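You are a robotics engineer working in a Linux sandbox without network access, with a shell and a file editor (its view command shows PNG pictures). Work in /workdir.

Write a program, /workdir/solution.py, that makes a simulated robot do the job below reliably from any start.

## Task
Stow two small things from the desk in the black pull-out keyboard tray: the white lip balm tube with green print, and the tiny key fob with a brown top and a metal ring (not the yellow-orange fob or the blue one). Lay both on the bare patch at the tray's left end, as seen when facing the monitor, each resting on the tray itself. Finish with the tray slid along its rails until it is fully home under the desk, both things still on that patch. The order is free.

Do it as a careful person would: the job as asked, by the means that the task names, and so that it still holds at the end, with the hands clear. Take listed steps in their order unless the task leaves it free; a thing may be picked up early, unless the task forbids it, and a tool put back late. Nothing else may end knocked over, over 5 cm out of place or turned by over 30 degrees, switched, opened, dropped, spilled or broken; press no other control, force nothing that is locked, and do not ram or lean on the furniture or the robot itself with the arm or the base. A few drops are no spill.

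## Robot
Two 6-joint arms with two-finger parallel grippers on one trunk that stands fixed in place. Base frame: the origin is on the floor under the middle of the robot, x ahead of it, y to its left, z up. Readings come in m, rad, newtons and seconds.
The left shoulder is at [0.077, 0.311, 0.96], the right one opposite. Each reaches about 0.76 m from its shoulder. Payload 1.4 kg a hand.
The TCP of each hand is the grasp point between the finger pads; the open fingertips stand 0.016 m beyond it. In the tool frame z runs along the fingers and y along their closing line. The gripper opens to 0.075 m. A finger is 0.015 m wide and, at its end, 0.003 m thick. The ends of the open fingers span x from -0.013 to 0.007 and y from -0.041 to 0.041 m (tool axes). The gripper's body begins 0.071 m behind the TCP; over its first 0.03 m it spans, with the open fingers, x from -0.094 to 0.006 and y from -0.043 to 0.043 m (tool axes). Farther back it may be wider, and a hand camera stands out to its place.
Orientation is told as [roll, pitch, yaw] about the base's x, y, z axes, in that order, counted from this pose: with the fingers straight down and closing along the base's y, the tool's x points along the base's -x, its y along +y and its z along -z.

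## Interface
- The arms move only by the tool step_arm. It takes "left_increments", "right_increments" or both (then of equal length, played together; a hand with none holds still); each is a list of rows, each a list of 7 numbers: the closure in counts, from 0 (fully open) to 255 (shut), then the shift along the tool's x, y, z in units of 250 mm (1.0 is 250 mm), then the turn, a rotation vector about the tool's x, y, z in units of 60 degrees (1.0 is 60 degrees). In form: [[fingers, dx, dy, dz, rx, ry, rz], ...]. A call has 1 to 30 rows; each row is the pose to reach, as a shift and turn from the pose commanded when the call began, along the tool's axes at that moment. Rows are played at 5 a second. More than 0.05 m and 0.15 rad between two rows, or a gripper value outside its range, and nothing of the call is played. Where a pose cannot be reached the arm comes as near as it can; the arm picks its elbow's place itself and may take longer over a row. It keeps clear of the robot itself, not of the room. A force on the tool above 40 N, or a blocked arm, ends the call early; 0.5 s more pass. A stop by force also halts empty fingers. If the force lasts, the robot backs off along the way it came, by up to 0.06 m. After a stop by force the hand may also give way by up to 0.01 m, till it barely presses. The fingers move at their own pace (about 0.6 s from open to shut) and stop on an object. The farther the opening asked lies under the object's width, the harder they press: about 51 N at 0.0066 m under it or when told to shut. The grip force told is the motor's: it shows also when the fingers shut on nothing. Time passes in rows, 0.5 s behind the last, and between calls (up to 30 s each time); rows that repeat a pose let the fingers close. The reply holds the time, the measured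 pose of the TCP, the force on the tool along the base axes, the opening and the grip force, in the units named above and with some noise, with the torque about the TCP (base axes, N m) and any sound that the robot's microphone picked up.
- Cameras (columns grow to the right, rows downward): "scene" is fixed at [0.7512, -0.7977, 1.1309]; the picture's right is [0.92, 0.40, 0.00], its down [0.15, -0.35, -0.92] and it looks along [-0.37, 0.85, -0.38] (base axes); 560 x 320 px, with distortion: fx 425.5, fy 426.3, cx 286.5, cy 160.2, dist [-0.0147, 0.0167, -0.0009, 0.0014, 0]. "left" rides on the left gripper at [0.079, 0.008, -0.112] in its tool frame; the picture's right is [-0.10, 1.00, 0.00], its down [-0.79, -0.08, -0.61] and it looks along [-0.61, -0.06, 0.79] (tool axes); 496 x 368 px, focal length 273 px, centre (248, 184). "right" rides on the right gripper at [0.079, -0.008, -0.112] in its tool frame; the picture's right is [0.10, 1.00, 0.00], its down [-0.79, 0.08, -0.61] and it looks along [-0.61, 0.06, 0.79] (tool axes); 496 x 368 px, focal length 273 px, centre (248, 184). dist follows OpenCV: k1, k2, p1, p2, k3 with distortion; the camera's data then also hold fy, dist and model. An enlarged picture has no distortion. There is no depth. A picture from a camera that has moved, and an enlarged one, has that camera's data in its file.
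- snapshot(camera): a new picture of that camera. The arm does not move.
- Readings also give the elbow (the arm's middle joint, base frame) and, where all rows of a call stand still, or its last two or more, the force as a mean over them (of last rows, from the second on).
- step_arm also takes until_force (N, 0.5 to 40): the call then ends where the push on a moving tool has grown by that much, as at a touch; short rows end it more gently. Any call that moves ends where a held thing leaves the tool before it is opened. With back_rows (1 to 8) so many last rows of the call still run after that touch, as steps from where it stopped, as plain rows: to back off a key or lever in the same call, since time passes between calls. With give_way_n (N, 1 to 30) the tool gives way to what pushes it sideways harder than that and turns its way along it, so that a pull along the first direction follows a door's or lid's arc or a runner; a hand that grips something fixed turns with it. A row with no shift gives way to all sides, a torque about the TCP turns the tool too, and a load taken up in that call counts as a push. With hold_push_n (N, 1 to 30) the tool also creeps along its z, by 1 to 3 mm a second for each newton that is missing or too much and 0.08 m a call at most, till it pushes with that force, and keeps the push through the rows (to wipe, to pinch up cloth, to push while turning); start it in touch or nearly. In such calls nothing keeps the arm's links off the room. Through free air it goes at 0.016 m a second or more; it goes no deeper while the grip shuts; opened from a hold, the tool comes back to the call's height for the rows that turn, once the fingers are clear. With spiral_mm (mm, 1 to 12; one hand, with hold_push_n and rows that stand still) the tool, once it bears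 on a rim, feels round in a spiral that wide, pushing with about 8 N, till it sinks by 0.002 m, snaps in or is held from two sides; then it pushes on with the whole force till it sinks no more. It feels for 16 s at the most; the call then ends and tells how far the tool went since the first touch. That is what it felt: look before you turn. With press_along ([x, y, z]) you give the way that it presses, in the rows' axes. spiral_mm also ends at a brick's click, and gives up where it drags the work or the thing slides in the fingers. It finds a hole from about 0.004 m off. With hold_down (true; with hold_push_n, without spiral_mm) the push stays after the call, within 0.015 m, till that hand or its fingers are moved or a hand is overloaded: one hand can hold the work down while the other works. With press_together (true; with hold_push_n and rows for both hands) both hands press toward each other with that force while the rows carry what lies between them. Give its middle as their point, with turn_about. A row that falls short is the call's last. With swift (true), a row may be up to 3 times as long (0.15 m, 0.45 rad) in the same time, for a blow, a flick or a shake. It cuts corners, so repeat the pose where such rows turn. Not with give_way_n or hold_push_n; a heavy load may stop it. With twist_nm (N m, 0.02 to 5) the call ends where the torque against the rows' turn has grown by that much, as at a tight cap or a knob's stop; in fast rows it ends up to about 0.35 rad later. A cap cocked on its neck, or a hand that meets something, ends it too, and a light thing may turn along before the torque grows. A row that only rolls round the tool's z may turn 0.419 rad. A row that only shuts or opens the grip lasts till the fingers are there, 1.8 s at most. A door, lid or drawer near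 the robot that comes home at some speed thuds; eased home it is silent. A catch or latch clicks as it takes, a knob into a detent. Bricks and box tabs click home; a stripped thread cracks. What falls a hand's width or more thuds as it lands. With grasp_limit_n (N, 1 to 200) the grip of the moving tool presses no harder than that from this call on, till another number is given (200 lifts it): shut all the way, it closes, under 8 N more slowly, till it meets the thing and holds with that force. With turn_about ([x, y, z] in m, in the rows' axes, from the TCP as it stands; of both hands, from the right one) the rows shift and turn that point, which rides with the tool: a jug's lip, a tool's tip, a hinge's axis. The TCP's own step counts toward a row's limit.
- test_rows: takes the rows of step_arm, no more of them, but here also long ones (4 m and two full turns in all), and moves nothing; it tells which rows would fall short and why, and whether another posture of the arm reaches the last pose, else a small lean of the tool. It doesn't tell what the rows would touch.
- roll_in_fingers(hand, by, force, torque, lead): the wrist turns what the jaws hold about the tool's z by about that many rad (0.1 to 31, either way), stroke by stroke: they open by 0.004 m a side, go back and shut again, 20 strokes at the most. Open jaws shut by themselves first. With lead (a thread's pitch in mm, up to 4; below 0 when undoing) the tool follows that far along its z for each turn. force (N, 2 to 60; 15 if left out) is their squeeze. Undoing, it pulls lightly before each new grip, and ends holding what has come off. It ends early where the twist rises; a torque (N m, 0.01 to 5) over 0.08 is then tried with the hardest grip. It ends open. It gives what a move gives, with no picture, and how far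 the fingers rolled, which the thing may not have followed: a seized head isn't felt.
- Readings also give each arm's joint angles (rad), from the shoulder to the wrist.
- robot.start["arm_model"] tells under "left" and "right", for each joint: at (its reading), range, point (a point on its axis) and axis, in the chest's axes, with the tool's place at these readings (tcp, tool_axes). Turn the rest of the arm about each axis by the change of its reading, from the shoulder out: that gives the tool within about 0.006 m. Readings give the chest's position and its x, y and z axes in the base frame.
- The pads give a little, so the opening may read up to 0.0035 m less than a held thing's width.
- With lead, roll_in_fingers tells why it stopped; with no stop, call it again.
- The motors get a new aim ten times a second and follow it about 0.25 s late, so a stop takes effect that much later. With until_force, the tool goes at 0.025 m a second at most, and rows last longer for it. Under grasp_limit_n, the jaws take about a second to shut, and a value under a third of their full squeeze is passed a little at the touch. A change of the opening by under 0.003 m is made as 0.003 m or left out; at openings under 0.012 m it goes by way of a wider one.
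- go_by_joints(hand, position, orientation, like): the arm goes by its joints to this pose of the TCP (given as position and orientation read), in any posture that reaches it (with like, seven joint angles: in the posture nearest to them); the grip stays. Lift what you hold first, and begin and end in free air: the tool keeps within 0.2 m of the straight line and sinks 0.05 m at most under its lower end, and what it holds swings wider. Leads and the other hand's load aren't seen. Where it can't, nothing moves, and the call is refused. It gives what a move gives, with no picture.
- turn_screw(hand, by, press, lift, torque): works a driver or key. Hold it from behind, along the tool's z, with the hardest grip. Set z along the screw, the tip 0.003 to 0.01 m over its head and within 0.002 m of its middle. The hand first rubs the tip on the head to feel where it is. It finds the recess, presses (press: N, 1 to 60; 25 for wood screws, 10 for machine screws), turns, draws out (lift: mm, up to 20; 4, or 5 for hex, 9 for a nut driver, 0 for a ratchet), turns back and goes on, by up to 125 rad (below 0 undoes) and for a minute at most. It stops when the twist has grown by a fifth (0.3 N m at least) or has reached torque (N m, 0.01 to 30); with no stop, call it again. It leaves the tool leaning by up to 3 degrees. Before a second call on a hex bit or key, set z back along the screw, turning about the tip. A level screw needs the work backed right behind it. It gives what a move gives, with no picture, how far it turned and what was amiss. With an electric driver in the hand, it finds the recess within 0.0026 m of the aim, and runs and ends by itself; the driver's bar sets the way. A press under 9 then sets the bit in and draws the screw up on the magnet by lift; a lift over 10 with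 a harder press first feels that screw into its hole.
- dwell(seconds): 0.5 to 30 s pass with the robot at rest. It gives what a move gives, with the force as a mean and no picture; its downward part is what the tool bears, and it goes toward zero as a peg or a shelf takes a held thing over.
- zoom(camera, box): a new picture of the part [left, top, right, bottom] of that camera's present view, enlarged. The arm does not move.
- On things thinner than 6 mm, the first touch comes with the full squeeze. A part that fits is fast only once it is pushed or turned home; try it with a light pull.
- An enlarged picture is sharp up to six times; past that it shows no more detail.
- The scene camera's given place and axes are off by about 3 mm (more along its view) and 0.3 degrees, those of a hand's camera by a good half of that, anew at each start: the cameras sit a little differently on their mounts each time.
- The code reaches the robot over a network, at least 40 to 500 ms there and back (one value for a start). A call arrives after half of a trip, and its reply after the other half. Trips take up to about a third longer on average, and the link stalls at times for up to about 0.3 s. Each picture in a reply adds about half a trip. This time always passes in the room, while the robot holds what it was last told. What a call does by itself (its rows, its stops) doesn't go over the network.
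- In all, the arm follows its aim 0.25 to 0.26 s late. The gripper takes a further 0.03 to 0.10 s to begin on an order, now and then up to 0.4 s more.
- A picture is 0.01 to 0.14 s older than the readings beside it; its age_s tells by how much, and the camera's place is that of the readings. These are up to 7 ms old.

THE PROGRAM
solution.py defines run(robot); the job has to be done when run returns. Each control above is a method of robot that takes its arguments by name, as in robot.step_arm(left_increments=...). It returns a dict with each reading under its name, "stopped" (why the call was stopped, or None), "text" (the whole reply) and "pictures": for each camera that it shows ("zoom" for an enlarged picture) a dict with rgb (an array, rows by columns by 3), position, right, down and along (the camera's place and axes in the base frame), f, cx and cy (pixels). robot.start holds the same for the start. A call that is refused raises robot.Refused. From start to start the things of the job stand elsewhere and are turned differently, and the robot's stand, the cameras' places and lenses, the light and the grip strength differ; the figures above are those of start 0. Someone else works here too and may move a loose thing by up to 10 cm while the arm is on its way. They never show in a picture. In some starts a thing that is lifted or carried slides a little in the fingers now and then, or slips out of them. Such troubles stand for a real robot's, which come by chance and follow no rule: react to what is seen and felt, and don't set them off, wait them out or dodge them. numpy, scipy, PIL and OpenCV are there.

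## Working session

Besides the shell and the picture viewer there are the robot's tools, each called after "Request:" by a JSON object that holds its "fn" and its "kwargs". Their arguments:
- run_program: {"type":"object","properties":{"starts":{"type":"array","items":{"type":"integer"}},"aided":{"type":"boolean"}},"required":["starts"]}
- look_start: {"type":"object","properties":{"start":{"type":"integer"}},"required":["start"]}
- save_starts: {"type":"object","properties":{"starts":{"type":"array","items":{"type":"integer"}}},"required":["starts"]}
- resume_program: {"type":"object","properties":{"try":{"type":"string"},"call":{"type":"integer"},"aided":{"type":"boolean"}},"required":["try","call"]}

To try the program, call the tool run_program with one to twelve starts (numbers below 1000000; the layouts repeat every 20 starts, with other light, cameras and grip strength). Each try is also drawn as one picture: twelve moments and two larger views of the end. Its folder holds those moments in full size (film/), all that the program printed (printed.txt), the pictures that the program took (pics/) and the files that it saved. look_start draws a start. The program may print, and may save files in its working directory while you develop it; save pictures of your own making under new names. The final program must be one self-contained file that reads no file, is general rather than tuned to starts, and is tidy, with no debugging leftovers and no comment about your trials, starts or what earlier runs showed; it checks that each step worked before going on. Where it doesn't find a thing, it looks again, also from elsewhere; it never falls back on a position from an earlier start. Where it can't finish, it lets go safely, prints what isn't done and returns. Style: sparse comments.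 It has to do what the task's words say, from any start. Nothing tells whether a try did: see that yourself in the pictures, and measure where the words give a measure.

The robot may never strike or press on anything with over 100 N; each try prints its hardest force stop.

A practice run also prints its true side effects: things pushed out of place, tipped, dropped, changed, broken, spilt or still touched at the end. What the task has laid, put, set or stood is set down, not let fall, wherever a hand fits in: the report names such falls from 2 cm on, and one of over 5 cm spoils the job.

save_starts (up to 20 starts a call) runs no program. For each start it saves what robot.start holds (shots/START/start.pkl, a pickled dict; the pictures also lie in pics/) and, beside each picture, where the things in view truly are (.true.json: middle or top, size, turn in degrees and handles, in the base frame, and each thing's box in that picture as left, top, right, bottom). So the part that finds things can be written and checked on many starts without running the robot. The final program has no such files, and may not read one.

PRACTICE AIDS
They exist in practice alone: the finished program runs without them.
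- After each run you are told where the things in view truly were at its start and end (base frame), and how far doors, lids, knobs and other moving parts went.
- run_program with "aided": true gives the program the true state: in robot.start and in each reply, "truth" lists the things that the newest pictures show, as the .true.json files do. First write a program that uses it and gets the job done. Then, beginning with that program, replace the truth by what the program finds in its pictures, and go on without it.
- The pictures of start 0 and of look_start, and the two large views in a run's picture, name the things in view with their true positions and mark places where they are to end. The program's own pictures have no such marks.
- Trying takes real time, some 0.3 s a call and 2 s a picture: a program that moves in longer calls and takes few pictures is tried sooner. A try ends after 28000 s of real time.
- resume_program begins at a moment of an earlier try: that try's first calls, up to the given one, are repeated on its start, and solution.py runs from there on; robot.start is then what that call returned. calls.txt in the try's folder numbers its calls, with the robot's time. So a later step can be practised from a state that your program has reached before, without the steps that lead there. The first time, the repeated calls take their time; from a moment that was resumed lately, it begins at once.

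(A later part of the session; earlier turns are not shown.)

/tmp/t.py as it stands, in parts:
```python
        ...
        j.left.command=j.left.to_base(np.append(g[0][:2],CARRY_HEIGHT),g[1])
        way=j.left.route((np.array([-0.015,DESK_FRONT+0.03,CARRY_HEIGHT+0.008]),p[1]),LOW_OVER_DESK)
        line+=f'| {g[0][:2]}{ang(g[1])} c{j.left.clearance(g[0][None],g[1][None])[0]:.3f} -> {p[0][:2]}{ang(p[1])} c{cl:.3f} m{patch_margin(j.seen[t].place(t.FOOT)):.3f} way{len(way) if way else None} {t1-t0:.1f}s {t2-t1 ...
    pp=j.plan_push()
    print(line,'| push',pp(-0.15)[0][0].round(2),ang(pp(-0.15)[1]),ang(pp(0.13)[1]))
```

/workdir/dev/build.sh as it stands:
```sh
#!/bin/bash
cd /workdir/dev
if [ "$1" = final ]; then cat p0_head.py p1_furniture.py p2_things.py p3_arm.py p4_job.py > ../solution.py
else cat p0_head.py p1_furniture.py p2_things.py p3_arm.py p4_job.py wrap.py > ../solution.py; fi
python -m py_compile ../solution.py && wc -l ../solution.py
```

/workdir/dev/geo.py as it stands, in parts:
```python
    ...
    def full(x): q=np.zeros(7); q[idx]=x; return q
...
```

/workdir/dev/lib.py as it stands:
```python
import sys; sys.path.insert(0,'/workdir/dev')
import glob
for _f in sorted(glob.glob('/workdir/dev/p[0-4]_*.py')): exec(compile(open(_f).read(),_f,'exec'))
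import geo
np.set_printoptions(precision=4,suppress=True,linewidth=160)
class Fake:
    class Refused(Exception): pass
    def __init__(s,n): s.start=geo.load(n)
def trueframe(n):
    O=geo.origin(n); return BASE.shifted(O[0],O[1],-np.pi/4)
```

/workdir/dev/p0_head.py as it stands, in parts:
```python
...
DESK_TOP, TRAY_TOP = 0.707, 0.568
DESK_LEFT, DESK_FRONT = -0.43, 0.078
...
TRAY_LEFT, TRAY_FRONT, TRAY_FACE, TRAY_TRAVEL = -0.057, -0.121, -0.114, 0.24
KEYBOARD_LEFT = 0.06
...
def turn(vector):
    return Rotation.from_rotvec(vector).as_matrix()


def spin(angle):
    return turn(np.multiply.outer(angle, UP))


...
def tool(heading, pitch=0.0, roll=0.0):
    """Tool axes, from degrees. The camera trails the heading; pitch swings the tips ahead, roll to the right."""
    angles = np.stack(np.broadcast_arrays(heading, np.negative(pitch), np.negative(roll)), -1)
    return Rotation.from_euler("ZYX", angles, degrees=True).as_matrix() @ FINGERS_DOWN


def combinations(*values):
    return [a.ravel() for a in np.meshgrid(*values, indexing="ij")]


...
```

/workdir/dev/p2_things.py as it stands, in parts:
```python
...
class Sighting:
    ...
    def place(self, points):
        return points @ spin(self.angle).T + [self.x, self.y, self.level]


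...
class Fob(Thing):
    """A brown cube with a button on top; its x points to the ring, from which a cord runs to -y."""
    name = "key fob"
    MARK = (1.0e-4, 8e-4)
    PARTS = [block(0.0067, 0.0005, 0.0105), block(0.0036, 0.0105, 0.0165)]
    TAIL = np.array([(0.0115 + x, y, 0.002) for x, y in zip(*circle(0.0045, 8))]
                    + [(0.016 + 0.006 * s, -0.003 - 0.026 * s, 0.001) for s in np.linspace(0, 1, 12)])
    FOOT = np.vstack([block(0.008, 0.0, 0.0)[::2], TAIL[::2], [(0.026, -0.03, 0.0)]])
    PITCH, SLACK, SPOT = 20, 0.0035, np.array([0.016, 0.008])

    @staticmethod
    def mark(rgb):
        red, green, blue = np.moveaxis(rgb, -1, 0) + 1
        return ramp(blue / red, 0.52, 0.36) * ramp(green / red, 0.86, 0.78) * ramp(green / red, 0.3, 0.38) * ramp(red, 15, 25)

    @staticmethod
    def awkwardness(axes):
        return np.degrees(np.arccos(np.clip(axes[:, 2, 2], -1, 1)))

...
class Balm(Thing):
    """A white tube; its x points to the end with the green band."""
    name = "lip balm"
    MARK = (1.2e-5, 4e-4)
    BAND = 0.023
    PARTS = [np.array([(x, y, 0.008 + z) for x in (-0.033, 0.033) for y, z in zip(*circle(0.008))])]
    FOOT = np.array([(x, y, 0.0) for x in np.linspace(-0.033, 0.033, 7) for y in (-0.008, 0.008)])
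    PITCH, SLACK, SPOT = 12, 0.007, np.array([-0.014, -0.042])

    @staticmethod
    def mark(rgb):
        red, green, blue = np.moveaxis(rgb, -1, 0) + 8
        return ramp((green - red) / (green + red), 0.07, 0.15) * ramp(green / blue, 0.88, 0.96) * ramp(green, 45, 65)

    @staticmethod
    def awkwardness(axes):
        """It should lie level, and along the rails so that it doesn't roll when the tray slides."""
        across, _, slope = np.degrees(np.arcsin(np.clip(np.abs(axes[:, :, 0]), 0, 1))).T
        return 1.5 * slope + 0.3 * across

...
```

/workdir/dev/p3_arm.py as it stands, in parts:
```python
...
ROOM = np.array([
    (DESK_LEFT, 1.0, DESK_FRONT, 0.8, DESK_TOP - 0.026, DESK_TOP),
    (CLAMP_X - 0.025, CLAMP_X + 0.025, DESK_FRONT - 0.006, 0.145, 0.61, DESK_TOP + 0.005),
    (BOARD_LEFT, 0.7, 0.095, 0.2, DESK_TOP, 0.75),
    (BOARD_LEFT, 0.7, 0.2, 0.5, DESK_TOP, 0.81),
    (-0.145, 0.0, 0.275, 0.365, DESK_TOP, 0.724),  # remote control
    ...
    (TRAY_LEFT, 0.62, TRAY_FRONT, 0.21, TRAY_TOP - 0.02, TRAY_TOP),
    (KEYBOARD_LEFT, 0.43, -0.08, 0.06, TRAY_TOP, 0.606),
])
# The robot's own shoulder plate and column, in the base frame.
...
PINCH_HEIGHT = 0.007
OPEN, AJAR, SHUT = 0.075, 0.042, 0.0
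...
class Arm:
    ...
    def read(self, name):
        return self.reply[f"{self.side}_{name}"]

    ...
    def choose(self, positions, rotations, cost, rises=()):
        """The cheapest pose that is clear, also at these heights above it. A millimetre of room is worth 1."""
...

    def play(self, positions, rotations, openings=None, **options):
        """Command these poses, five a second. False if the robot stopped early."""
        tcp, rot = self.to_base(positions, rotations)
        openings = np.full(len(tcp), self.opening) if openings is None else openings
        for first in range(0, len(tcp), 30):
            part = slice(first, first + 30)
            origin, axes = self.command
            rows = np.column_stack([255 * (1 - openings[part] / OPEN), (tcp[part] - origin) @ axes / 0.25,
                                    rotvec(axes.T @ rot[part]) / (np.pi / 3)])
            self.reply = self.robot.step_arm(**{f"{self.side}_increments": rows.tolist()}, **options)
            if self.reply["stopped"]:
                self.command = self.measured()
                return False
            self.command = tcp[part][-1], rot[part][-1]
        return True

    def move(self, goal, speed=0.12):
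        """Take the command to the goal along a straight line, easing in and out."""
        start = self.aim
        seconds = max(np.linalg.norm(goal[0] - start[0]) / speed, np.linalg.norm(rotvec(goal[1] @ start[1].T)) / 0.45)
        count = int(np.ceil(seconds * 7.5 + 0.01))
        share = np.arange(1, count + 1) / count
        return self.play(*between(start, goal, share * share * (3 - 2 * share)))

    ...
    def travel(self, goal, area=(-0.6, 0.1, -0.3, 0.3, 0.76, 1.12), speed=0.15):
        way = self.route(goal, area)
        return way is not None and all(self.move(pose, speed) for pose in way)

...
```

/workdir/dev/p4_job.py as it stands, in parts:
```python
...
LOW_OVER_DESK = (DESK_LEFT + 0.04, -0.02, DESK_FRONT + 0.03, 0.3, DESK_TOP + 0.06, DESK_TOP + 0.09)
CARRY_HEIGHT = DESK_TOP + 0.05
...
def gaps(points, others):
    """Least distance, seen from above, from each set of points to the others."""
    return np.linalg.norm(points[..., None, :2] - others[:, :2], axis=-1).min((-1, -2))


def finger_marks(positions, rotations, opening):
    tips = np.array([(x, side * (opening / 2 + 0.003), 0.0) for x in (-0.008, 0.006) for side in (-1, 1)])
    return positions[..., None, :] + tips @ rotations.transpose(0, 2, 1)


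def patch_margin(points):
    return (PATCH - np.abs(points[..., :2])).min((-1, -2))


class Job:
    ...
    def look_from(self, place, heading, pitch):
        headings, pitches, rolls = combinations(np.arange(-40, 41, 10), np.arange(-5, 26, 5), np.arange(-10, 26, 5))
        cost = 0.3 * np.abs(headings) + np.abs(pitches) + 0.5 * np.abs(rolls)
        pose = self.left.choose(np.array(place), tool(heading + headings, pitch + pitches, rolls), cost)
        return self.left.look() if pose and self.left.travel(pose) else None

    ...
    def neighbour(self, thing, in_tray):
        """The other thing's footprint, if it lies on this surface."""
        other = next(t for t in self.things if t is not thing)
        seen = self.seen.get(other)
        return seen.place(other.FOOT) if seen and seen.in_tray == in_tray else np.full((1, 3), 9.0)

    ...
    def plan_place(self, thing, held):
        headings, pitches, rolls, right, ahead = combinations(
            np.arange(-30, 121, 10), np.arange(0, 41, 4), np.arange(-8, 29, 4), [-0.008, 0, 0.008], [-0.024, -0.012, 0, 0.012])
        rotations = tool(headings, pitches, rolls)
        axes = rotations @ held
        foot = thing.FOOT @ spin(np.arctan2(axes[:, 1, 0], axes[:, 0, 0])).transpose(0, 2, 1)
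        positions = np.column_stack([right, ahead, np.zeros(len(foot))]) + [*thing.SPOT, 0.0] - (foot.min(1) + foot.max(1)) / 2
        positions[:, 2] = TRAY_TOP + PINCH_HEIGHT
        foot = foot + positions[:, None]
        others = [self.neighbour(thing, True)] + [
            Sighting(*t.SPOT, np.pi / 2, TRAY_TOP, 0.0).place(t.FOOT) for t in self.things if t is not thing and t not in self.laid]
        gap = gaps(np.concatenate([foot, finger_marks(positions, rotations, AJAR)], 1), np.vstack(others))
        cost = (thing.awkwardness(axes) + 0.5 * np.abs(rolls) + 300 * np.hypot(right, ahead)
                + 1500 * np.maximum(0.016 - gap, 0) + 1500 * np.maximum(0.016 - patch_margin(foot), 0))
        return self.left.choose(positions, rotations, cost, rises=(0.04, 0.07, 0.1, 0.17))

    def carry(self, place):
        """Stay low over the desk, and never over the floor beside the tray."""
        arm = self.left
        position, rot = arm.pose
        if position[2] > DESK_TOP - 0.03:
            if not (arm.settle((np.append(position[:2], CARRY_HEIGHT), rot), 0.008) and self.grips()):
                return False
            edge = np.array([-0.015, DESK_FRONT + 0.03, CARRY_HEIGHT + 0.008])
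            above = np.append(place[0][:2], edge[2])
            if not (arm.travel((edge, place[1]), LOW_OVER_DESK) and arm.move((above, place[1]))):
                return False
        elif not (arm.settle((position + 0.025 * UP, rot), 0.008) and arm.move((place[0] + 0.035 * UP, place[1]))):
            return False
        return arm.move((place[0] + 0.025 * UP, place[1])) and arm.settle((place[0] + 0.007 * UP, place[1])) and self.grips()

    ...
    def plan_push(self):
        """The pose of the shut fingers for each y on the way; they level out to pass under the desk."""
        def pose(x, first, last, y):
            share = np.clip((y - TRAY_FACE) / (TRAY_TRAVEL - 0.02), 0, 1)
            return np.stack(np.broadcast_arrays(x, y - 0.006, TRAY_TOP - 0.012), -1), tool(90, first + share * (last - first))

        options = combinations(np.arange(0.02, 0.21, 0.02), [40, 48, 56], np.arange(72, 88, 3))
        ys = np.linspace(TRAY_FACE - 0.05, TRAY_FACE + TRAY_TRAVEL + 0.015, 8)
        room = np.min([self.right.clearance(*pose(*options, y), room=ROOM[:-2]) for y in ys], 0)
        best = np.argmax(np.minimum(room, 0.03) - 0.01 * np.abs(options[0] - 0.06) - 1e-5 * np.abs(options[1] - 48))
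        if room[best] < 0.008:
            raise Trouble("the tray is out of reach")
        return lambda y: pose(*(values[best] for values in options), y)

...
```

```bash
cd /workdir; python - <<'E'
p='dev/p2_things.py'; s=open(p).read()
s=s.replace("20, 0.0035, np.array([0.016, 0.008])","20, 0.0035, np.array([0.018, -0.054])").replace("12, 0.007, np.array([-0.014, -0.042])","20, 0.007, np.array([-0.02, -0.018])")
open(p,'w').write(s)
p='dev/p3_arm.py'; s=open(p).read()
s=s.replace('''    (KEYBOARD_LEFT, 0.43, -0.08, 0.06, TRAY_TOP, 0.606),
])''','''    (TRAY_LEFT, 0.62, TRAY_FRONT, -0.092, TRAY_TOP, 0.58),
    (KEYBOARD_LEFT, 0.43, -0.08, 0.06, TRAY_TOP, 0.606),
])
WITHOUT_TRAY = ROOM[:-3]''')
s=s.replace('''    def play(self, positions,''','''    def near(self, position, rot):
        """A clear pose at this position, turned as little as may be from these axes."""
        twists = np.radians(np.column_stack(combinations(np.arange(-20, 21, 5), np.arange(-20, 21, 5), np.arange(-40, 41, 10))))
        return self.choose(np.array(position), turn(twists) @ rot, np.linalg.norm(twists * [50, 50, 20], axis=1))

    def play(self, positions,''')
open(p,'w').write(s)
p='dev/p4_job.py'; s=open(p).read()
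s=s.replace("room=ROOM[:-2]","room=WITHOUT_TRAY").replace("[-0.008, 0, 0.008], [-0.024, -0.012, 0, 0.012])","[-0.006, 0, 0.006], [-0.012, 0, 0.012])")
s=s.replace('''        headings, pitches, rolls = combinations(np.arange(-40, 41, 10), np.arange(-5, 26, 5), np.arange(-10, 26, 5))
        cost = 0.3 * np.abs(headings) + np.abs(pitches) + 0.5 * np.abs(rolls)
        pose = self.left.choose(np.array(place), tool(heading + headings, pitch + pitches, rolls), cost)
''','''        pose = self.left.near(place, tool(heading, pitch))
''')
s=s.replace('''            edge = np.array([-0.015, DESK_FRONT + 0.03, CARRY_HEIGHT + 0.008])
            above = np.append(place[0][:2], edge[2])
            if not (arm.travel((edge, place[1]), LOW_OVER_DESK) and arm.move((above, place[1]))):
                return False
''','''            edge = arm.near((-0.015, DESK_FRONT + 0.03, CARRY_HEIGHT + 0.008), place[1])
            if not (edge and arm.travel(edge, LOW_OVER_DESK) and arm.move((np.append(place[0][:2], CARRY_HEIGHT), place[1]))):
                return False
''')
open(p,'w').write(s)
E
sed -i 's/way=j.left.route((np.array(\[-0.015,DESK_FRONT+0.03,CARRY_HEIGHT+0.008\]),p\[1\]),LOW_OVER_DESK)/e=j.left.near((-0.015,DESK_FRONT+0.03,CARRY_HEIGHT+0.008),p[1]); way=j.left.route(e,LOW_OVER_DESK); line+=" e"+ang(e[1])/' /tmp/t.py
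sed -i 's/    pp=j.plan_push()/    pp=j.plan_push(); line+=str([ang(q[1]) if q else None for q in [j.left.near(pl,tool(70,15)) for pl in DESK_LOOKOUTS]+[j.left.near(pl,tool(90,5)) for pl in TRAY_LOOKOUTS]])/' /tmp/t.py; python /tmp/t.py
```

```text
0 base [-0.5982 -0.0057]  e(-10,36,-0)| [-0.3571  0.1529](12,20,-0) c0.034 -> [ 0.0124 -0.0296](-10,36,-0) c0.029 m0.019 way1 0.2s 0.5s e(90,20,16)| [-0.168  0.137](90,20,-0) c0.034 -> [-0.026 -0.018](90,20,16) c0.023 m0.015 way1 0.2s 0.3s['(70,15,-0)', '(70,15,-0)', '(70,15,-0)', '(70,15,-0)', '(70,15,-0)', '(100,-1,9)', '(91,5,10)', '(101,4,15)'] | push 0.04 (90,48,-0) (90,84,-0)
1 base [-0.5481 -0.0559]  e(0,24,-0)| [-0.3082  0.229 ](64,20,-0) c0.034 -> [ 0.027 -0.065](0,24,-0) c0.018 m0.017 way1 0.1s 0.4s e(90,20,4)| [-0.168  0.137](90,20,-0) c0.034 -> [-0.026 -0.018](100,20,4) c0.030 m0.013 way1 0.2s 0.5s['(70,15,-0)', '(70,15,-0)', '(70,15,-0)', '(70,15,-0)', '(70,15,-0)', '(90,5,-0)', '(90,5,-0)', '(90,5,5)'] | push 0.06 (90,48,-0) (90,78,0)
2 base [-0.498   0.0438]  e(0,20,-0)| [-0.2052  0.256 ](31,20,-0) c0.034 -> [ 0.009 -0.043](0,20,-0) c0.027 m0.017 way1 0.2s 0.4s e(90,20,-0)| [-0.168  0.137](90,20,-0) c0.034 -> [-0.02  -0.018](90,20,-0) c0.028 m0.024 way1 0.2s 0.6s['(70,15,-0)', '(70,15,-0)', '(70,15,-0)', '(70,15,-0)', '(77,4,-18)', '(90,5,-0)', '(90,-0,-5)', '(90,5,-0)'] | push 0.18 (90,48,-0) (90,84,-0)
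3 base [-0.5482 -0.0559]  e(-10,24,-0)| [-0.3176  0.2396](130,20,-0) c0.032 -> [ 0.0236 -0.0664](-10,24,-0) c0.017 m0.014 way1 0.2s 0.6s e(100,20,8)| [-0.168  0.137](90,20,-0) c0.034 -> [-0.02  -0.018](100,20,8) c0.029 m0.020 way1 0.2s 0.5s['(70,15,-0)', '(70,15,-0)', '(70,15,-0)', '(70,15,-0)', '(70,15,-0)', '(90,5,-0)', '(90,5,-0)', '(90,5,5)'] | push 0.04 (90,48,-0) (90,78,0)
4 base [-0.5481  0.0444]  e(0,28,-0)| [-0.248   0.2611](77,20,-0) c0.034 -> [ 0.027 -0.065](0,28,-0) c0.019 m0.017 way1 0.2s 0.6s e(100,20,8)| [-0.168  0.137](90,20,-0) c0.034 -> [-0.026 -0.018](100,20,8) c0.029 m0.014 way1 0.2s 0.5s['(70,15,-0)', '(70,15,-0)', '(70,15,-0)', '(70,15,-0)', '(49,1,-4)', '(90,5,5)', '(90,5,-0)', '(90,5,5)'] | push 0.12 (90,48,-0) (90,84,-0)
5 base [-0.5983 -0.0056]  e(-30,40,0)| [-0.2254  0.1302](-36,20,0) c0.034 -> [ 0.0195 -0.056 ](-30,40,0) c0.024 m0.022 way1 0.2s 1.0s e(90,20,16)| [-0.168  0.137](90,20,-0) c0.034 -> [-0.026 -0.018](90,20,16) c0.023 m0.015 way1 0.2s 0.4s['(70,15,-0)', '(70,15,-0)', '(70,15,-0)', '(70,15,-0)', '(70,15,-0)', '(100,-1,9)', '(91,5,10)', '(101,4,15)'] | push 0.04 (90,48,-0) (90,84,-0)
6 base [-0.5474 -0.0056]  e(0,20,-0)| [-0.2236  0.1195](102,20,-0) c0.034 -> [ 0.009 -0.043](0,20,-0) c0.027 m0.017 way1 0.2s 0.3s e(90,20,4)| [-0.168  0.137](90,20,-0) c0.034 -> [-0.02  -0.018](90,20,4) c0.027 m0.023 way1 0.2s 0.4s['(70,15,-0)', '(70,15,-0)', '(70,15,-0)', '(70,15,-0)', '(70,15,-0)', '(90,5,-0)', '(90,5,-0)', '(90,5,5)'] | push 0.06 (90,48,-0) (90,84,-0)
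7 base [-0.5483 -0.0561]  e(-10,24,-0)| [-0.2354  0.2727](78,20,-0) c0.034 -> [ 0.0236 -0.0664](-10,24,-0) c0.017 m0.014 way1 0.2s 0.6s e(100,20,8)| [-0.168  0.137](90,20,-0) c0.034 -> [-0.02  -0.018](100,20,8) c0.029 m0.020 way1 0.2s 0.5s['(70,15,-0)', '(70,15,-0)', '(70,15,-0)', '(70,15,-0)', '(70,15,-0)', '(90,5,-0)', '(90,5,-0)', '(90,5,5)'] | push 0.04 (90,48,-0) (90,78,0)
8 base [-0.5479  0.0446]  e(-10,24,-0)| [-0.2431  0.1028](110,20,-0) c0.034 -> [ 0.0124 -0.0416](-10,24,-0) c0.027 m0.014 way1 0.2s 0.3s e(100,20,8)| [-0.168  0.137](90,20,-0) c0.034 -> [-0.02  -0.018](100,20,8) c0.029 m0.020 way1 0.2s 0.4s['(70,15,-0)', '(70,15,-0)', '(70,15,-0)', '(70,15,-0)', '(49,1,-4)', '(90,5,5)', '(90,5,-0)', '(90,5,5)'] | push 0.12 (90,48,-0) (90,84,-0)
9 base [-0.4973 -0.0559]  e(0,20,-0)| [-0.2299  0.165 ](74,20,-0) c0.034 -> [ 0.027 -0.065](0,20,-0) c0.015 m0.017 way1 0.2s 0.6s e(90,20,-0)| [-0.168  0.137](90,20,-0) c0.034 -> [-0.02  -0.018](90,20,-0) c0.028 m0.024 way1 0.2s 0.6s['(70,15,-0)', '(70,15,-0)', '(70,15,-0)', '(70,15,-0)', '(70,15,-0)', '(90,5,-0)', '(90,5,-0)', '(90,5,-0)'] | push 0.06 (90,48,-0) (90,81,0)
10 base [-0.4977 -0.0057]  e(0,20,-0)| [-0.2352  0.2517](37,20,-0) c0.034 -> [ 0.009 -0.043](0,20,-0) c0.027 m0.017 way1 0.1s 0.4s e(90,20,-0)| [-0.168  0.137](90,20,-0) c0.034 -> [-0.02  -0.018](90,20,-0) c0.028 m0.024 way1 0.2s 0.6s['(70,15,-0)', '(70,15,-0)', '(70,15,-0)', '(70,15,-0)', '(50,8,-2)', '(90,5,-0)', '(90,5,-0)', '(90,5,-0)'] | push 0.1 (90,40,0) (90,84,-0)
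11 base [-0.4971 -0.056 ]  e(0,12,-0)| [-0.3053  0.2606](24,4,-0) c0.024 -> [ 0.027 -0.065](0,12,-0) c0.009 m0.017 way1 0.1s 1.2s e(90,20,-0)| [-0.168  0.137](90,20,-0) c0.034 -> [-0.02  -0.018](90,20,-0) c0.028 m0.024 way1 0.2s 0.6s['(70,15,-0)', '(70,15,-0)', '(70,15,-0)', '(70,15,-0)', '(70,15,-0)', '(90,5,-0)', '(90,5,-0)', '(90,5,-0)'] | push 0.06 (90,48,-0) (90,81,0)
12 base [-0.4978  0.0437]  e(0,16,-0)| [-0.3029  0.2828](2,-4,-0) c0.031 -> [ 0.027 -0.065](0,16,-0) c0.012 m0.017 way1 0.1s 1.4s e(90,20,-0)| [-0.168  0.137](90,20,-0) c0.034 -> [-0.02  -0.018](90,20,-0) c0.028 m0.024 way1 0.2s 0.6s['(70,15,-0)', '(70,15,-0)', '(70,15,-0)', '(70,15,-0)', '(77,4,-18)', '(90,5,-0)', '(90,-0,-5)', '(90,5,-0)'] | push 0.18 (90,48,-0) (90,84,-0)
13 base [-0.5475 -0.0059]  e(-10,24,-0)| [-0.1878  0.2748](1,20,0) c0.034 -> [ 0.0236 -0.0664](-10,24,-0) c0.017 m0.014 way1 0.2s 0.7s e(100,20,8)| [-0.168  0.137](90,20,-0) c0.034 -> [-0.02  -0.018](100,20,8) c0.029 m0.020 way1 0.2s 0.4s['(70,15,-0)', '(70,15,-0)', '(70,15,-0)', '(70,15,-0)', '(70,15,-0)', '(90,5,-0)', '(90,5,-0)', '(90,5,5)'] | push 0.06 (90,48,-0) (90,84,-0)
14 base [-0.5983 -0.0057]  e(-30,40,0)| [-0.2382  0.158 ](109,20,-0) c0.034 -> [ 0.0195 -0.056 ](-30,40,0) c0.024 m0.022 way1 0.2s 1.0s e(90,20,16)| [-0.168  0.137](90,20,-0) c0.034 -> [-0.026 -0.018](90,20,16) c0.023 m0.015 way1 0.2s 0.3s['(70,15,-0)', '(70,15,-0)', '(70,15,-0)', '(70,15,-0)', '(70,15,-0)', '(100,-1,9)', '(91,5,10)', '(101,4,15)'] | push 0.04 (90,48,-0) (90,84,-0)
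15 base [-0.5474 -0.0057]  e(-10,24,-0)| [-0.2486  0.2519](-33,20,-0) c0.030 -> [ 0.0236 -0.0664](-10,24,-0) c0.017 m0.014 way1 0.2s 0.7s e(100,20,8)| [-0.168  0.137](90,20,-0) c0.034 -> [-0.02  -0.018](100,20,8) c0.029 m0.020 way1 0.2s 0.4s['(70,15,-0)', '(70,15,-0)', '(70,15,-0)', '(70,15,-0)', '(70,15,-0)', '(90,5,-0)', '(90,5,-0)', '(90,5,5)'] | push 0.06 (90,48,-0) (90,84,-0)
16 base [-0.548  -0.0557]  e(90,-0,16)| [-0.3679  0.253 ](-18,-8,-0) c0.030 -> [ 0.0283 -0.0446](90,-0,16) c0.011 m0.015 way1 0.1s 1.5s e(90,20,4)| [-0.168  0.137](90,20,-0) c0.034 -> [-0.02  -0.018](90,20,4) c0.027 m0.023 way1 0.2s 0.4s['(70,15,-0)', '(70,15,-0)', '(70,15,-0)', '(70,15,-0)', '(70,15,-0)', '(90,5,-0)', '(90,5,-0)', '(90,5,5)'] | push 0.04 (90,48,-0) (90,78,0)
17 base [-0.5979 -0.0055]  e(-10,36,-0)| [-0.2956  0.249 ](50,24,-0) c0.033 -> [ 0.0124 -0.0296](-10,36,-0) c0.029 m0.019 way1 0.1s 0.4s e(90,20,16)| [-0.168  0.137](90,20,-0) c0.034 -> [-0.026 -0.018](90,20,16) c0.023 m0.015 way1 0.2s 0.3s['(70,15,-0)', '(70,15,-0)', '(70,15,-0)', '(70,15,-0)', '(70,15,-0)', '(100,-1,9)', '(91,5,10)', '(101,4,15)'] | push 0.04 (90,48,-0) (90,84,-0)
18 base [-0.5473 -0.0055]  e(0,20,-0)| [-0.3252  0.1682](-1,20,-0) c0.034 -> [ 0.009 -0.043](0,20,-0) c0.027 m0.017 way1 0.2s 0.3s e(90,20,4)| [-0.168  0.137](90,20,-0) c0.034 -> [-0.02  -0.018](90,20,4) c0.027 m0.023 way1 0.2s 0.5s['(70,15,-0)', '(70,15,-0)', '(70,15,-0)', '(70,15,-0)', '(70,15,-0)', '(90,5,-0)', '(90,5,-0)', '(90,5,5)'] | push 0.06 (90,48,-0) (90,84,-0)
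19 base [-0.5474  0.0438]  e(0,28,-0)| [-0.3501  0.1743](84,16,-0) c0.026 -> [ 0.027 -0.065](0,28,-0) c0.019 m0.017 way1 0.1s 0.7s e(100,20,8)| [-0.168  0.137](90,20,-0) c0.034 -> [-0.026 -0.018](100,20,8) c0.029 m0.014 way1 0.2s 0.4s['(70,15,-0)', '(70,15,-0)', '(70,15,-0)', '(70,15,-0)', '(50,8,-2)', '(90,5,5)', '(90,5,-0)', '(90,5,5)'] | push 0.12 (90,48,-0) (90,84,-0)
```

```bash
cd /workdir; python - <<'E'
p='dev/p2_things.py'; s=open(p).read()
s=s.replace("    PITCH, SLACK, SPOT = 20, 0.0035, np.array([0.018, -0.054])","    PITCH, SLACK = 22, 0.0035\n    SPOTS = np.column_stack(combinations([-0.016, -0.004, 0.008, 0.016], [-0.05, -0.02, 0.0, 0.01, 0.02, 0.03]))")
s=s.replace("    PITCH, SLACK, SPOT = 20, 0.007, np.array([-0.02, -0.018])","    PITCH, SLACK = 12, 0.007\n    SPOTS = np.column_stack(combinations([-0.02, -0.012, -0.026, 0.0], [-0.042, -0.03, -0.018]))")
s=s.replace("        return np.degrees(np.arccos(np.clip(axes[:, 2, 2], -1, 1)))","        tilt = np.degrees(np.arccos(np.clip(axes[:, 2, 2], -1, 1)))\n        return 0.2 * tilt + 0.02 * tilt ** 2")
open(p,'w').write(s)
p='dev/p4_job.py'; s=open(p).read()
a=s.index("        headings, pitches, rolls, right, ahead"); b=s.index("    def carry")
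s=s[:a]+'''        headings, pitches, rolls, spots = combinations(
            np.arange(-30, 121, 10), np.arange(0, 41, 4), np.arange(-12, 29, 4), np.arange(len(thing.SPOTS)))
        rotations = tool(headings, pitches, rolls)
        axes = rotations @ held
        foot = thing.FOOT @ spin(np.arctan2(axes[:, 1, 0], axes[:, 0, 0])).transpose(0, 2, 1)
        middles = (foot.min(1) + foot.max(1))[:, :2] / 2
        positions = np.column_stack([thing.SPOTS[spots] - middles, np.full(len(foot), TRAY_TOP + PINCH_HEIGHT)])
        foot = foot + positions[:, None]
        to_come = [Sighting(*t.SPOTS[0], np.pi / 2, TRAY_TOP, 0.0).place(t.FOOT) for t in self.things if t is not thing and t not in self.laid]
        gap = np.minimum(gaps(foot, np.vstack([self.neighbour(thing, True)] + to_come)),
                         gaps(finger_marks(positions, rotations, AJAR), self.neighbour(thing, True)) + 0.004)
        cost = (thing.awkwardness(axes) + 0.4 * np.abs(rolls)
                + 1500 * np.maximum(0.016 - gap, 0) + 1000 * np.maximum(0.02 - patch_margin(foot), 0))
        return self.left.choose(positions, rotations, cost, rises=(0.04, 0.07, 0.1, 0.17))

'''+s[b:]
open(p,'w').write(s)
E
sed -i 's/; line+=str(\[ang.*$//' /tmp/t.py
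sed -i 's/ m{patch_margin/ g{gaps(j.seen[t].place(t.FOOT),j.neighbour(t,True)):.3f} m{patch_margin/' /tmp/t.py; python /tmp/t.py
```

```text
0 base [-0.5982 -0.0057]  e(0,32,-0)| [-0.3571  0.1529](12,20,-0) c0.034 -> [ 0.007 -0.009](0,32,-0) c0.030 g12.718 m0.019 way1 0.2s 2.7s e(90,12,16)| [-0.168  0.137](90,12,-0) c0.035 -> [-0.026 -0.042](90,12,16) c0.026 g0.016 m0.015 way1 0.2s 0.4s | push 0.04 (90,48,-0) (90,84,-0)
1 base [-0.5481 -0.0559]  e(0,24,-0)| [-0.3082  0.229 ](64,20,-0) c0.034 -> [ 0.017 -0.001](0,24,-0) c0.027 g12.705 m0.027 way1 0.1s 1.0s e(100,12,8)| [-0.168  0.137](90,12,-0) c0.035 -> [-0.02 -0.03](100,12,8) c0.030 g0.017 m0.019 way1 0.2s 0.5s | push 0.06 (90,48,-0) (90,78,0)
2 base [-0.498   0.0438]  e(-10,24,-0)| [-0.2052  0.256 ](31,20,-0) c0.034 -> [ 0.0104 -0.0076](-10,24,-0) c0.028 g12.715 m0.021 way1 0.2s 1.2s e(90,12,-0)| [-0.168  0.137](90,12,-0) c0.035 -> [-0.026 -0.042](90,12,-0) c0.035 g0.020 m0.015 way1 0.2s 0.6s | push 0.18 (90,48,-0) (90,84,-0)
3 base [-0.5482 -0.0559]  e(0,24,-0)| [-0.3176  0.2396](130,20,-0) c0.032 -> [ 0.017 -0.001](0,24,-0) c0.027 g12.705 m0.027 way1 0.2s 1.1s e(100,12,8)| [-0.168  0.137](90,12,-0) c0.035 -> [-0.02 -0.03](100,12,8) c0.030 g0.017 m0.019 way1 0.2s 0.5s | push 0.04 (90,48,-0) (90,78,0)
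4 base [-0.5481  0.0444]  e(0,24,-0)| [-0.248   0.2611](77,20,-0) c0.034 -> [ 0.017 -0.001](0,24,-0) c0.027 g12.705 m0.027 way1 0.2s 1.1s e(100,12,8)| [-0.168  0.137](90,12,-0) c0.035 -> [-0.02 -0.03](100,12,8) c0.030 g0.017 m0.019 way1 0.2s 0.4s | push 0.12 (90,48,-0) (90,84,-0)
5 base [-0.5983 -0.0056]  e(10,36,-0)| [-0.2254  0.1302](-36,20,0) c0.034 -> [ 0.0188 -0.0079](10,36,-0) c0.029 g12.709 m0.024 way1 0.2s 2.1s e(90,12,16)| [-0.168  0.137](90,12,-0) c0.035 -> [-0.026 -0.042](90,12,16) c0.026 g0.018 m0.015 way1 0.2s 0.4s | push 0.04 (90,48,-0) (90,84,-0)
6 base [-0.5474 -0.0056]  e(-10,24,-0)| [-0.2236  0.1195](102,20,-0) c0.034 -> [ 0.0104 -0.0076](-10,24,-0) c0.028 g12.715 m0.021 way1 0.2s 1.3s e(90,12,4)| [-0.168  0.137](90,12,-0) c0.035 -> [-0.026 -0.042](90,12,4) c0.033 g0.019 m0.015 way1 0.2s 0.4s | push 0.06 (90,48,-0) (90,84,-0)
7 base [-0.5483 -0.0561]  e(0,24,-0)| [-0.2354  0.2727](78,20,-0) c0.034 -> [ 0.017 -0.001](0,24,-0) c0.027 g12.705 m0.027 way1 0.2s 1.0s e(100,12,8)| [-0.168  0.137](90,12,-0) c0.035 -> [-0.02 -0.03](100,12,8) c0.030 g0.017 m0.019 way1 0.2s 0.5s | push 0.04 (90,48,-0) (90,78,0)
8 base [-0.5479  0.0446]  e(-10,24,-0)| [-0.2431  0.1028](110,20,-0) c0.034 -> [ 0.0104 -0.0076](-10,24,-0) c0.028 g12.715 m0.021 way1 0.2s 1.2s e(90,12,4)| [-0.168  0.137](90,12,-0) c0.035 -> [-0.026 -0.042](90,12,4) c0.033 g0.019 m0.015 way1 0.2s 0.4s | push 0.12 (90,48,-0) (90,84,-0)
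9 base [-0.4973 -0.0559]  e(0,24,-0)| [-0.2299  0.165 ](74,20,-0) c0.034 -> [ 0.017 -0.001](0,24,-0) c0.027 g12.705 m0.027 way1 0.2s 1.3s e(90,12,-0)| [-0.168  0.137](90,12,-0) c0.035 -> [-0.026 -0.042](90,12,-0) c0.035 g0.021 m0.015 way1 0.2s 0.6s | push 0.06 (90,48,-0) (90,81,0)
10 base [-0.4977 -0.0057]  e(-10,24,-0)| [-0.2352  0.2517](37,20,-0) c0.034 -> [ 0.0104 -0.0076](-10,24,-0) c0.028 g12.715 m0.021 way1 0.2s 1.2s e(90,12,-0)| [-0.168  0.137](90,12,-0) c0.035 -> [-0.026 -0.042](90,12,-0) c0.035 g0.020 m0.015 way1 0.2s 0.6s | push 0.1 (90,40,0) (90,84,-0)
11 base [-0.4971 -0.056 ]  e(-20,-0,-12)| [-0.3053  0.2606](24,4,-0) c0.024 -> [-0.0135  0.0167](-20,-0,-12) c0.028 g12.710 m0.023 way1 0.1s 2.2s e(90,12,-0)| [-0.168  0.137](90,12,-0) c0.035 -> [-0.012 -0.042](90,12,-0) c0.035 g0.016 m0.015 way1 0.2s 0.6s | push 0.06 (90,48,-0) (90,81,0)
12 base [-0.4978  0.0437]  e(-20,4,-12)| [-0.3029  0.2828](2,-4,-0) c0.031 -> [-0.0137  0.0165](-20,4,-12) c0.027 g12.709 m0.023 way1 0.1s 1.6s e(90,12,-0)| [-0.168  0.137](90,12,-0) c0.035 -> [-0.012 -0.042](90,12,-0) c0.035 g0.016 m0.015 way1 0.2s 0.5s | push 0.18 (90,48,-0) (90,84,-0)
13 base [-0.5475 -0.0059]  e(0,24,-0)| [-0.1878  0.2748](1,20,0) c0.034 -> [ 0.017 -0.001](0,24,-0) c0.027 g12.705 m0.027 way1 0.2s 1.0s e(100,12,8)| [-0.168  0.137](90,12,-0) c0.035 -> [-0.02 -0.03](100,12,8) c0.030 g0.017 m0.019 way1 0.2s 0.5s | push 0.06 (90,48,-0) (90,84,-0)
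14 base [-0.5983 -0.0057]  e(10,36,-0)| [-0.2382  0.158 ](109,20,-0) c0.034 -> [ 0.0188 -0.0079](10,36,-0) c0.029 g12.709 m0.024 way1 0.2s 1.9s e(90,12,16)| [-0.168  0.137](90,12,-0) c0.035 -> [-0.026 -0.042](90,12,16) c0.026 g0.018 m0.015 way1 0.2s 0.4s | push 0.04 (90,48,-0) (90,84,-0)
15 base [-0.5474 -0.0057]  e(0,24,-0)| [-0.2486  0.2519](-33,20,-0) c0.030 -> [ 0.017 -0.001](0,24,-0) c0.027 g12.705 m0.027 way1 0.2s 1.0s e(100,12,8)| [-0.168  0.137](90,12,-0) c0.035 -> [-0.02 -0.03](100,12,8) c0.030 g0.017 m0.019 way1 0.2s 0.4s | push 0.06 (90,48,-0) (90,84,-0)
16 base [-0.548  -0.0557]  e(-10,32,0)| [-0.3679  0.253 ](162,32,-0) c0.020 -> [ 0.0104 -0.0376](-10,32,0) c0.030 g12.736 m0.018 way1 0.1s 1.2s e(91,12,9)| [-0.168  0.137](90,12,-0) c0.035 -> [-0.026 -0.03 ](90,12,4) c0.026 g0.020 m0.018 way1 0.2s 0.5s | push 0.04 (90,48,-0) (90,78,0)
17 base [-0.5979 -0.0055]  e(0,32,-0)| [-0.2956  0.249 ](50,24,-0) c0.033 -> [ 0.007 -0.009](0,32,-0) c0.030 g12.718 m0.019 way1 0.2s 2.0s e(90,12,16)| [-0.168  0.137](90,12,-0) c0.035 -> [-0.026 -0.042](90,12,16) c0.026 g0.016 m0.015 way1 0.2s 0.4s | push 0.04 (90,48,-0) (90,84,-0)
18 base [-0.5473 -0.0055]  e(-10,24,-0)| [-0.3252  0.1682](-1,20,-0) c0.034 -> [ 0.0104 -0.0076](-10,24,-0) c0.028 g12.715 m0.021 way1 0.1s 1.2s e(90,12,4)| [-0.168  0.137](90,12,-0) c0.035 -> [-0.026 -0.042](90,12,4) c0.033 g0.019 m0.015 way1 0.2s 0.4s | push 0.06 (90,48,-0) (90,84,-0)
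19 base [-0.5474  0.0438]  e(0,24,-0)| [-0.3501  0.1743](84,16,-0) c0.026 -> [ 0.017 -0.001](0,24,-0) c0.027 g12.705 m0.027 way1 0.1s 1.2s e(100,12,8)| [-0.168  0.137](90,12,-0) c0.035 -> [-0.02 -0.03](100,12,8) c0.030 g0.017 m0.019 way1 0.2s 0.4s | push 0.12 (90,48,-0) (90,84,-0)
```

```bash
cd /workdir; dev/build.sh
```

```text
986 ../solution.py
```

Request:
{"fn": "run_program", "kwargs": {"starts": [4], "aided": true}}

```text
start 4: the program ran to its end; ended at 217 s after 113 calls; force stops 0; side effects: none; picture: runs/006_start4/film.png
truly, at the start (base frame, m): lip balm middle [0.396, 0.099, 0.715], turned -45.0 degrees; keyboard tray top [0.416, -0.119, 0.568], turned -45.0 degrees; brown key fob middle [0.411, 0.245, 0.712], turned -58.0 degrees; keyboard tray middle [0.643, -0.284, 0.558], slid to 0.24 (shut 0.0, open 0.24); lip balm cap middle [0.378, 0.079, 0.715], turned -45.0 degrees; brown key fob's button middle [0.426, 0.24, 0.72], slid to -0.0 (shut 0.0, open 0.004); white remote's on button middle [0.538, 0.177, 0.723], slid to -0.0 (shut 0.0, open 0.001); white remote's cooler button middle [0.552, 0.163, 0.723], slid to -0.0 (shut 0.0, open 0.001); white remote's warmer button middle [0.558, 0.18, 0.723], slid to -0.0 (shut 0.0, open 0.001); left clamp knob middle [0.442, 0.021, 0.637], turned to 0.0 degrees (shut 0.0, open 90.0); white remote's mode button middle [0.572, 0.166, 0.723], slid to -0.0 (shut 0.0, open 0.001); white remote control middle [0.588, 0.161, 0.715], turned 72.0 degrees; left ctrl key middle [0.426, -0.217, 0.593], slid to -0.0 (shut 0.0, open 0.004); caps lock key middle [0.456, -0.194, 0.595], slid to -0.0 (shut 0.0, open 0.004); left shift key middle [0.446, -0.211, 0.594], slid to -0.0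 (shut 0.0, open 0.004); Tab key middle [0.468, -0.179, 0.597], slid to -0.0 (shut 0.0, open 0.004)
truly, at the end (base frame, m): lip balm middle [0.545, 0.042, 0.576], turned -46.0 degrees; brown key fob middle [0.586, 0.046, 0.573], turned -136.0 degrees; keyboard tray middle [0.813, -0.114, 0.558], slid to 0.0 (shut 0.0, open 0.24); left Alt key middle [0.629, -0.081, 0.593], slid to -0.0 (shut 0.0, open 0.004); system key middle [0.612, -0.064, 0.593], slid to -0.0 (shut 0.0, open 0.004); left ctrl key middle [0.596, -0.048, 0.593], slid to -0.0 (shut 0.0, open 0.004); space key middle [0.679, -0.132, 0.593], slid to -0.0 (shut 0.0, open 0.004); X key middle [0.651, -0.076, 0.594], slid to -0.0 (shut 0.0, open 0.004); Z key middle [0.638, -0.063, 0.594], slid to -0.0 (shut 0.0, open 0.004); C key middle [0.664, -0.09, 0.594], slid to -0.0 (shut 0.0, open 0.004); left shift key middle [0.616, -0.041, 0.594], slid to -0.0 (shut 0.0, open 0.004); V key middle [0.678, -0.103, 0.594], slid to -0.0 (shut 0.0, open 0.004); B key middle [0.691, -0.117, 0.594], slid to -0.0 (shut 0.0, open 0.004); N key middle [0.704, -0.13, 0.594], slid to -0.0 (shut 0.0, open 0.004); right Alt key middle [0.729, -0.183, 0.593], slid to -0.0 (shut 0.0, open 0.004); left clamp knob middle [0.442, 0.021, 0.637], turned to 0.0 degrees (shut 0.0, open 90.0)
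truly, parts that move: keyboard tray slides from 0 (shut) to 240 (open) mm: 240 at the start, -0 to 240 on the way, 0 at the end; brown key fob's button slides from 0 (shut) to 4 (open) mm: -0 at the start, -0 to -0 on the way, -0 at the end; white remote's on button slides from 0 (shut) to 1 (open) mm: -0 at the start, -0 to -0 on the way, -0 at the end; white remote's cooler button slides from 0 (shut) to 1 (open) mm: -0 at the start, -0 to -0 on the way, -0 at the end; white remote's warmer button slides from 0 (shut) to 1 (open) mm: -0 at the start, -0 to -0 on the way, -0 at the end; left clamp knob turns from 0 (shut) to 90 (open) degrees: 0 at the start, 0 to 0 on the way, 0 at the end; white remote's mode button slides from 0 (shut) to 1 (open) mm: -0 at the start, -0 to -0 on the way, -0 at the end; left ctrl key slides from 0 (shut) to 4 (open) mm: -0 at the start, -0 to -0 on the way, -0 at the end
88] @[ 0.1391 -0.1482  0.5571](91,48,0) d[-2. -0. -2.] F[ 1. -0.  0.] tray 0.24
  push [89] @[ 0.1376 -0.1374  0.5571](90,48,-0) d[-0. -1. -2.] F[ 1. -1.  5.] tray 0.24
  push [90] @[ 0.139  -0.1282  0.5573](91,49,0) d[-2. -0. -2.] F[-1. -1.  2.] tray 0.24
  push [91] @[ 0.1381 -0.1248  0.557 ](89,48,-1) d[-1.  7. -2.] F[-1. -7.  7.] tray 0.24
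  push [92] @[ 0.1374 -0.1237  0.5569](86,48,-3) d[-0. 15. -2.] F[ -1. -13.  14.] tray 0.2398
  push [93] @[ 0.1372 -0.1173  0.5569](85,50,-4) d[ 0. 19. -2.] F[ -1. -13.  14.] tray 0.234
  push [94] @[ 0.1372 -0.1067  0.5567](85,51,-4) d[ 0. 18. -2.] F[ -2. -14.  14.] tray 0.2238
  push [95] @[ 0.1371 -0.0754  0.5559](85,57,-4) d[ 0. 17. -1.] F[ -1. -14.  12.] tray 0.1939
  push [96] @[ 0.1375 -0.044   0.5553](85,63,-5) d[-0. 16. -0.] F[ -1. -13.  13.] tray 0.1638
  push [97] @[ 0.1377 -0.0129  0.5552](85,68,-5) d[-0. 15. -0.] F[ -2. -14.  12.] tray 0.1343
  push [98] @[0.1379 0.0165 0.5554](85,73,-5) d[-1. 15. -0.] F[ -1. -13.  11.] tray 0.1061
  push [99] @[0.1374 0.0482 0.5558](87,78,-4) d[-0. 14. -1.] F[ -1. -14.  11.] tray 0.0759
  push [100] @[0.1372 0.0781 0.5564](88,83,-3) d[ 0. 14. -1.] F[ -1. -15.  11.] tray 0.047
  push [101] @[0.137  0.0878 0.5566](92,85,0) d[ 0. 14. -2.] F[ -2. -15.   9.] tray 0.0376
  push [102] @[0.1367 0.0974 0.5565](93,85,1) d[ 1. 14. -1.] F[ -2. -16.  11.] tray 0.0281
  push [103] @[0.1364 0.1024 0.5566](93,85,1) d[ 1. 13. -1.] F[ -4. -16.  13.] tray 0.0234
  push [104] @[0.1366 0.1052 0.5567](93,85,1) d[ 1. 14. -2.] F[ -3. -14.  10.] tray 0.0205
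  push [105] @[0.1364 0.1093 0.5566](94,85,2) d[ 1. 14. -1.] F[ -3. -16.  12.] tray 0.0163
  push [106] @[0.1365 0.1134 0.557 ](94,85,1) d[ 1. 14. -2.] F[ -4. -16.  10.] tray 0.0125
  push [107] @[0.1365 0.1179 0.5568](94,85,2) d[ 1. 14. -2.] F[ -2. -15.  11.] tray 0.008
  push [108] @[0.1366 0.1232 0.5568](99,86,6) d[ 1. 13. -2.] F[ -5. -17.  15.] tray 0.0024
   !! 109 ['heard: thud']
  push [109] @[0.1363 0.1261 0.557 ](99,86,7) d[ 1. 14. -2.] F[ -3. -17.  12.] tray -0.0
  push [110] @[0.1363 0.1265 0.5568](105,86,12) d[ 1. 17. -2.] F[ -5. -21.  15.] tray -0.0
  push [111] @[0.1362 0.1268 0.557 ](107,86,14) d[ 1. 21. -2.] F[ -5. -23.  14.] tray -0.0
  push [112] @[0.1348 0.0947 0.5493](82,83,-8) d[5. 2. 7.] F[ 1.  1. -4.] tray 0.0
  push [113] @[ 0.1345 -0.0607  0.5528](89,58,-1) d[6. 1. 3.] F[-2.  2. -3.] tray 0.0
Done: the key fob and the lip balm lie on the patch, and the tray is home.
true origin in final frame [0.0072 0.0036 0.568 ]
```

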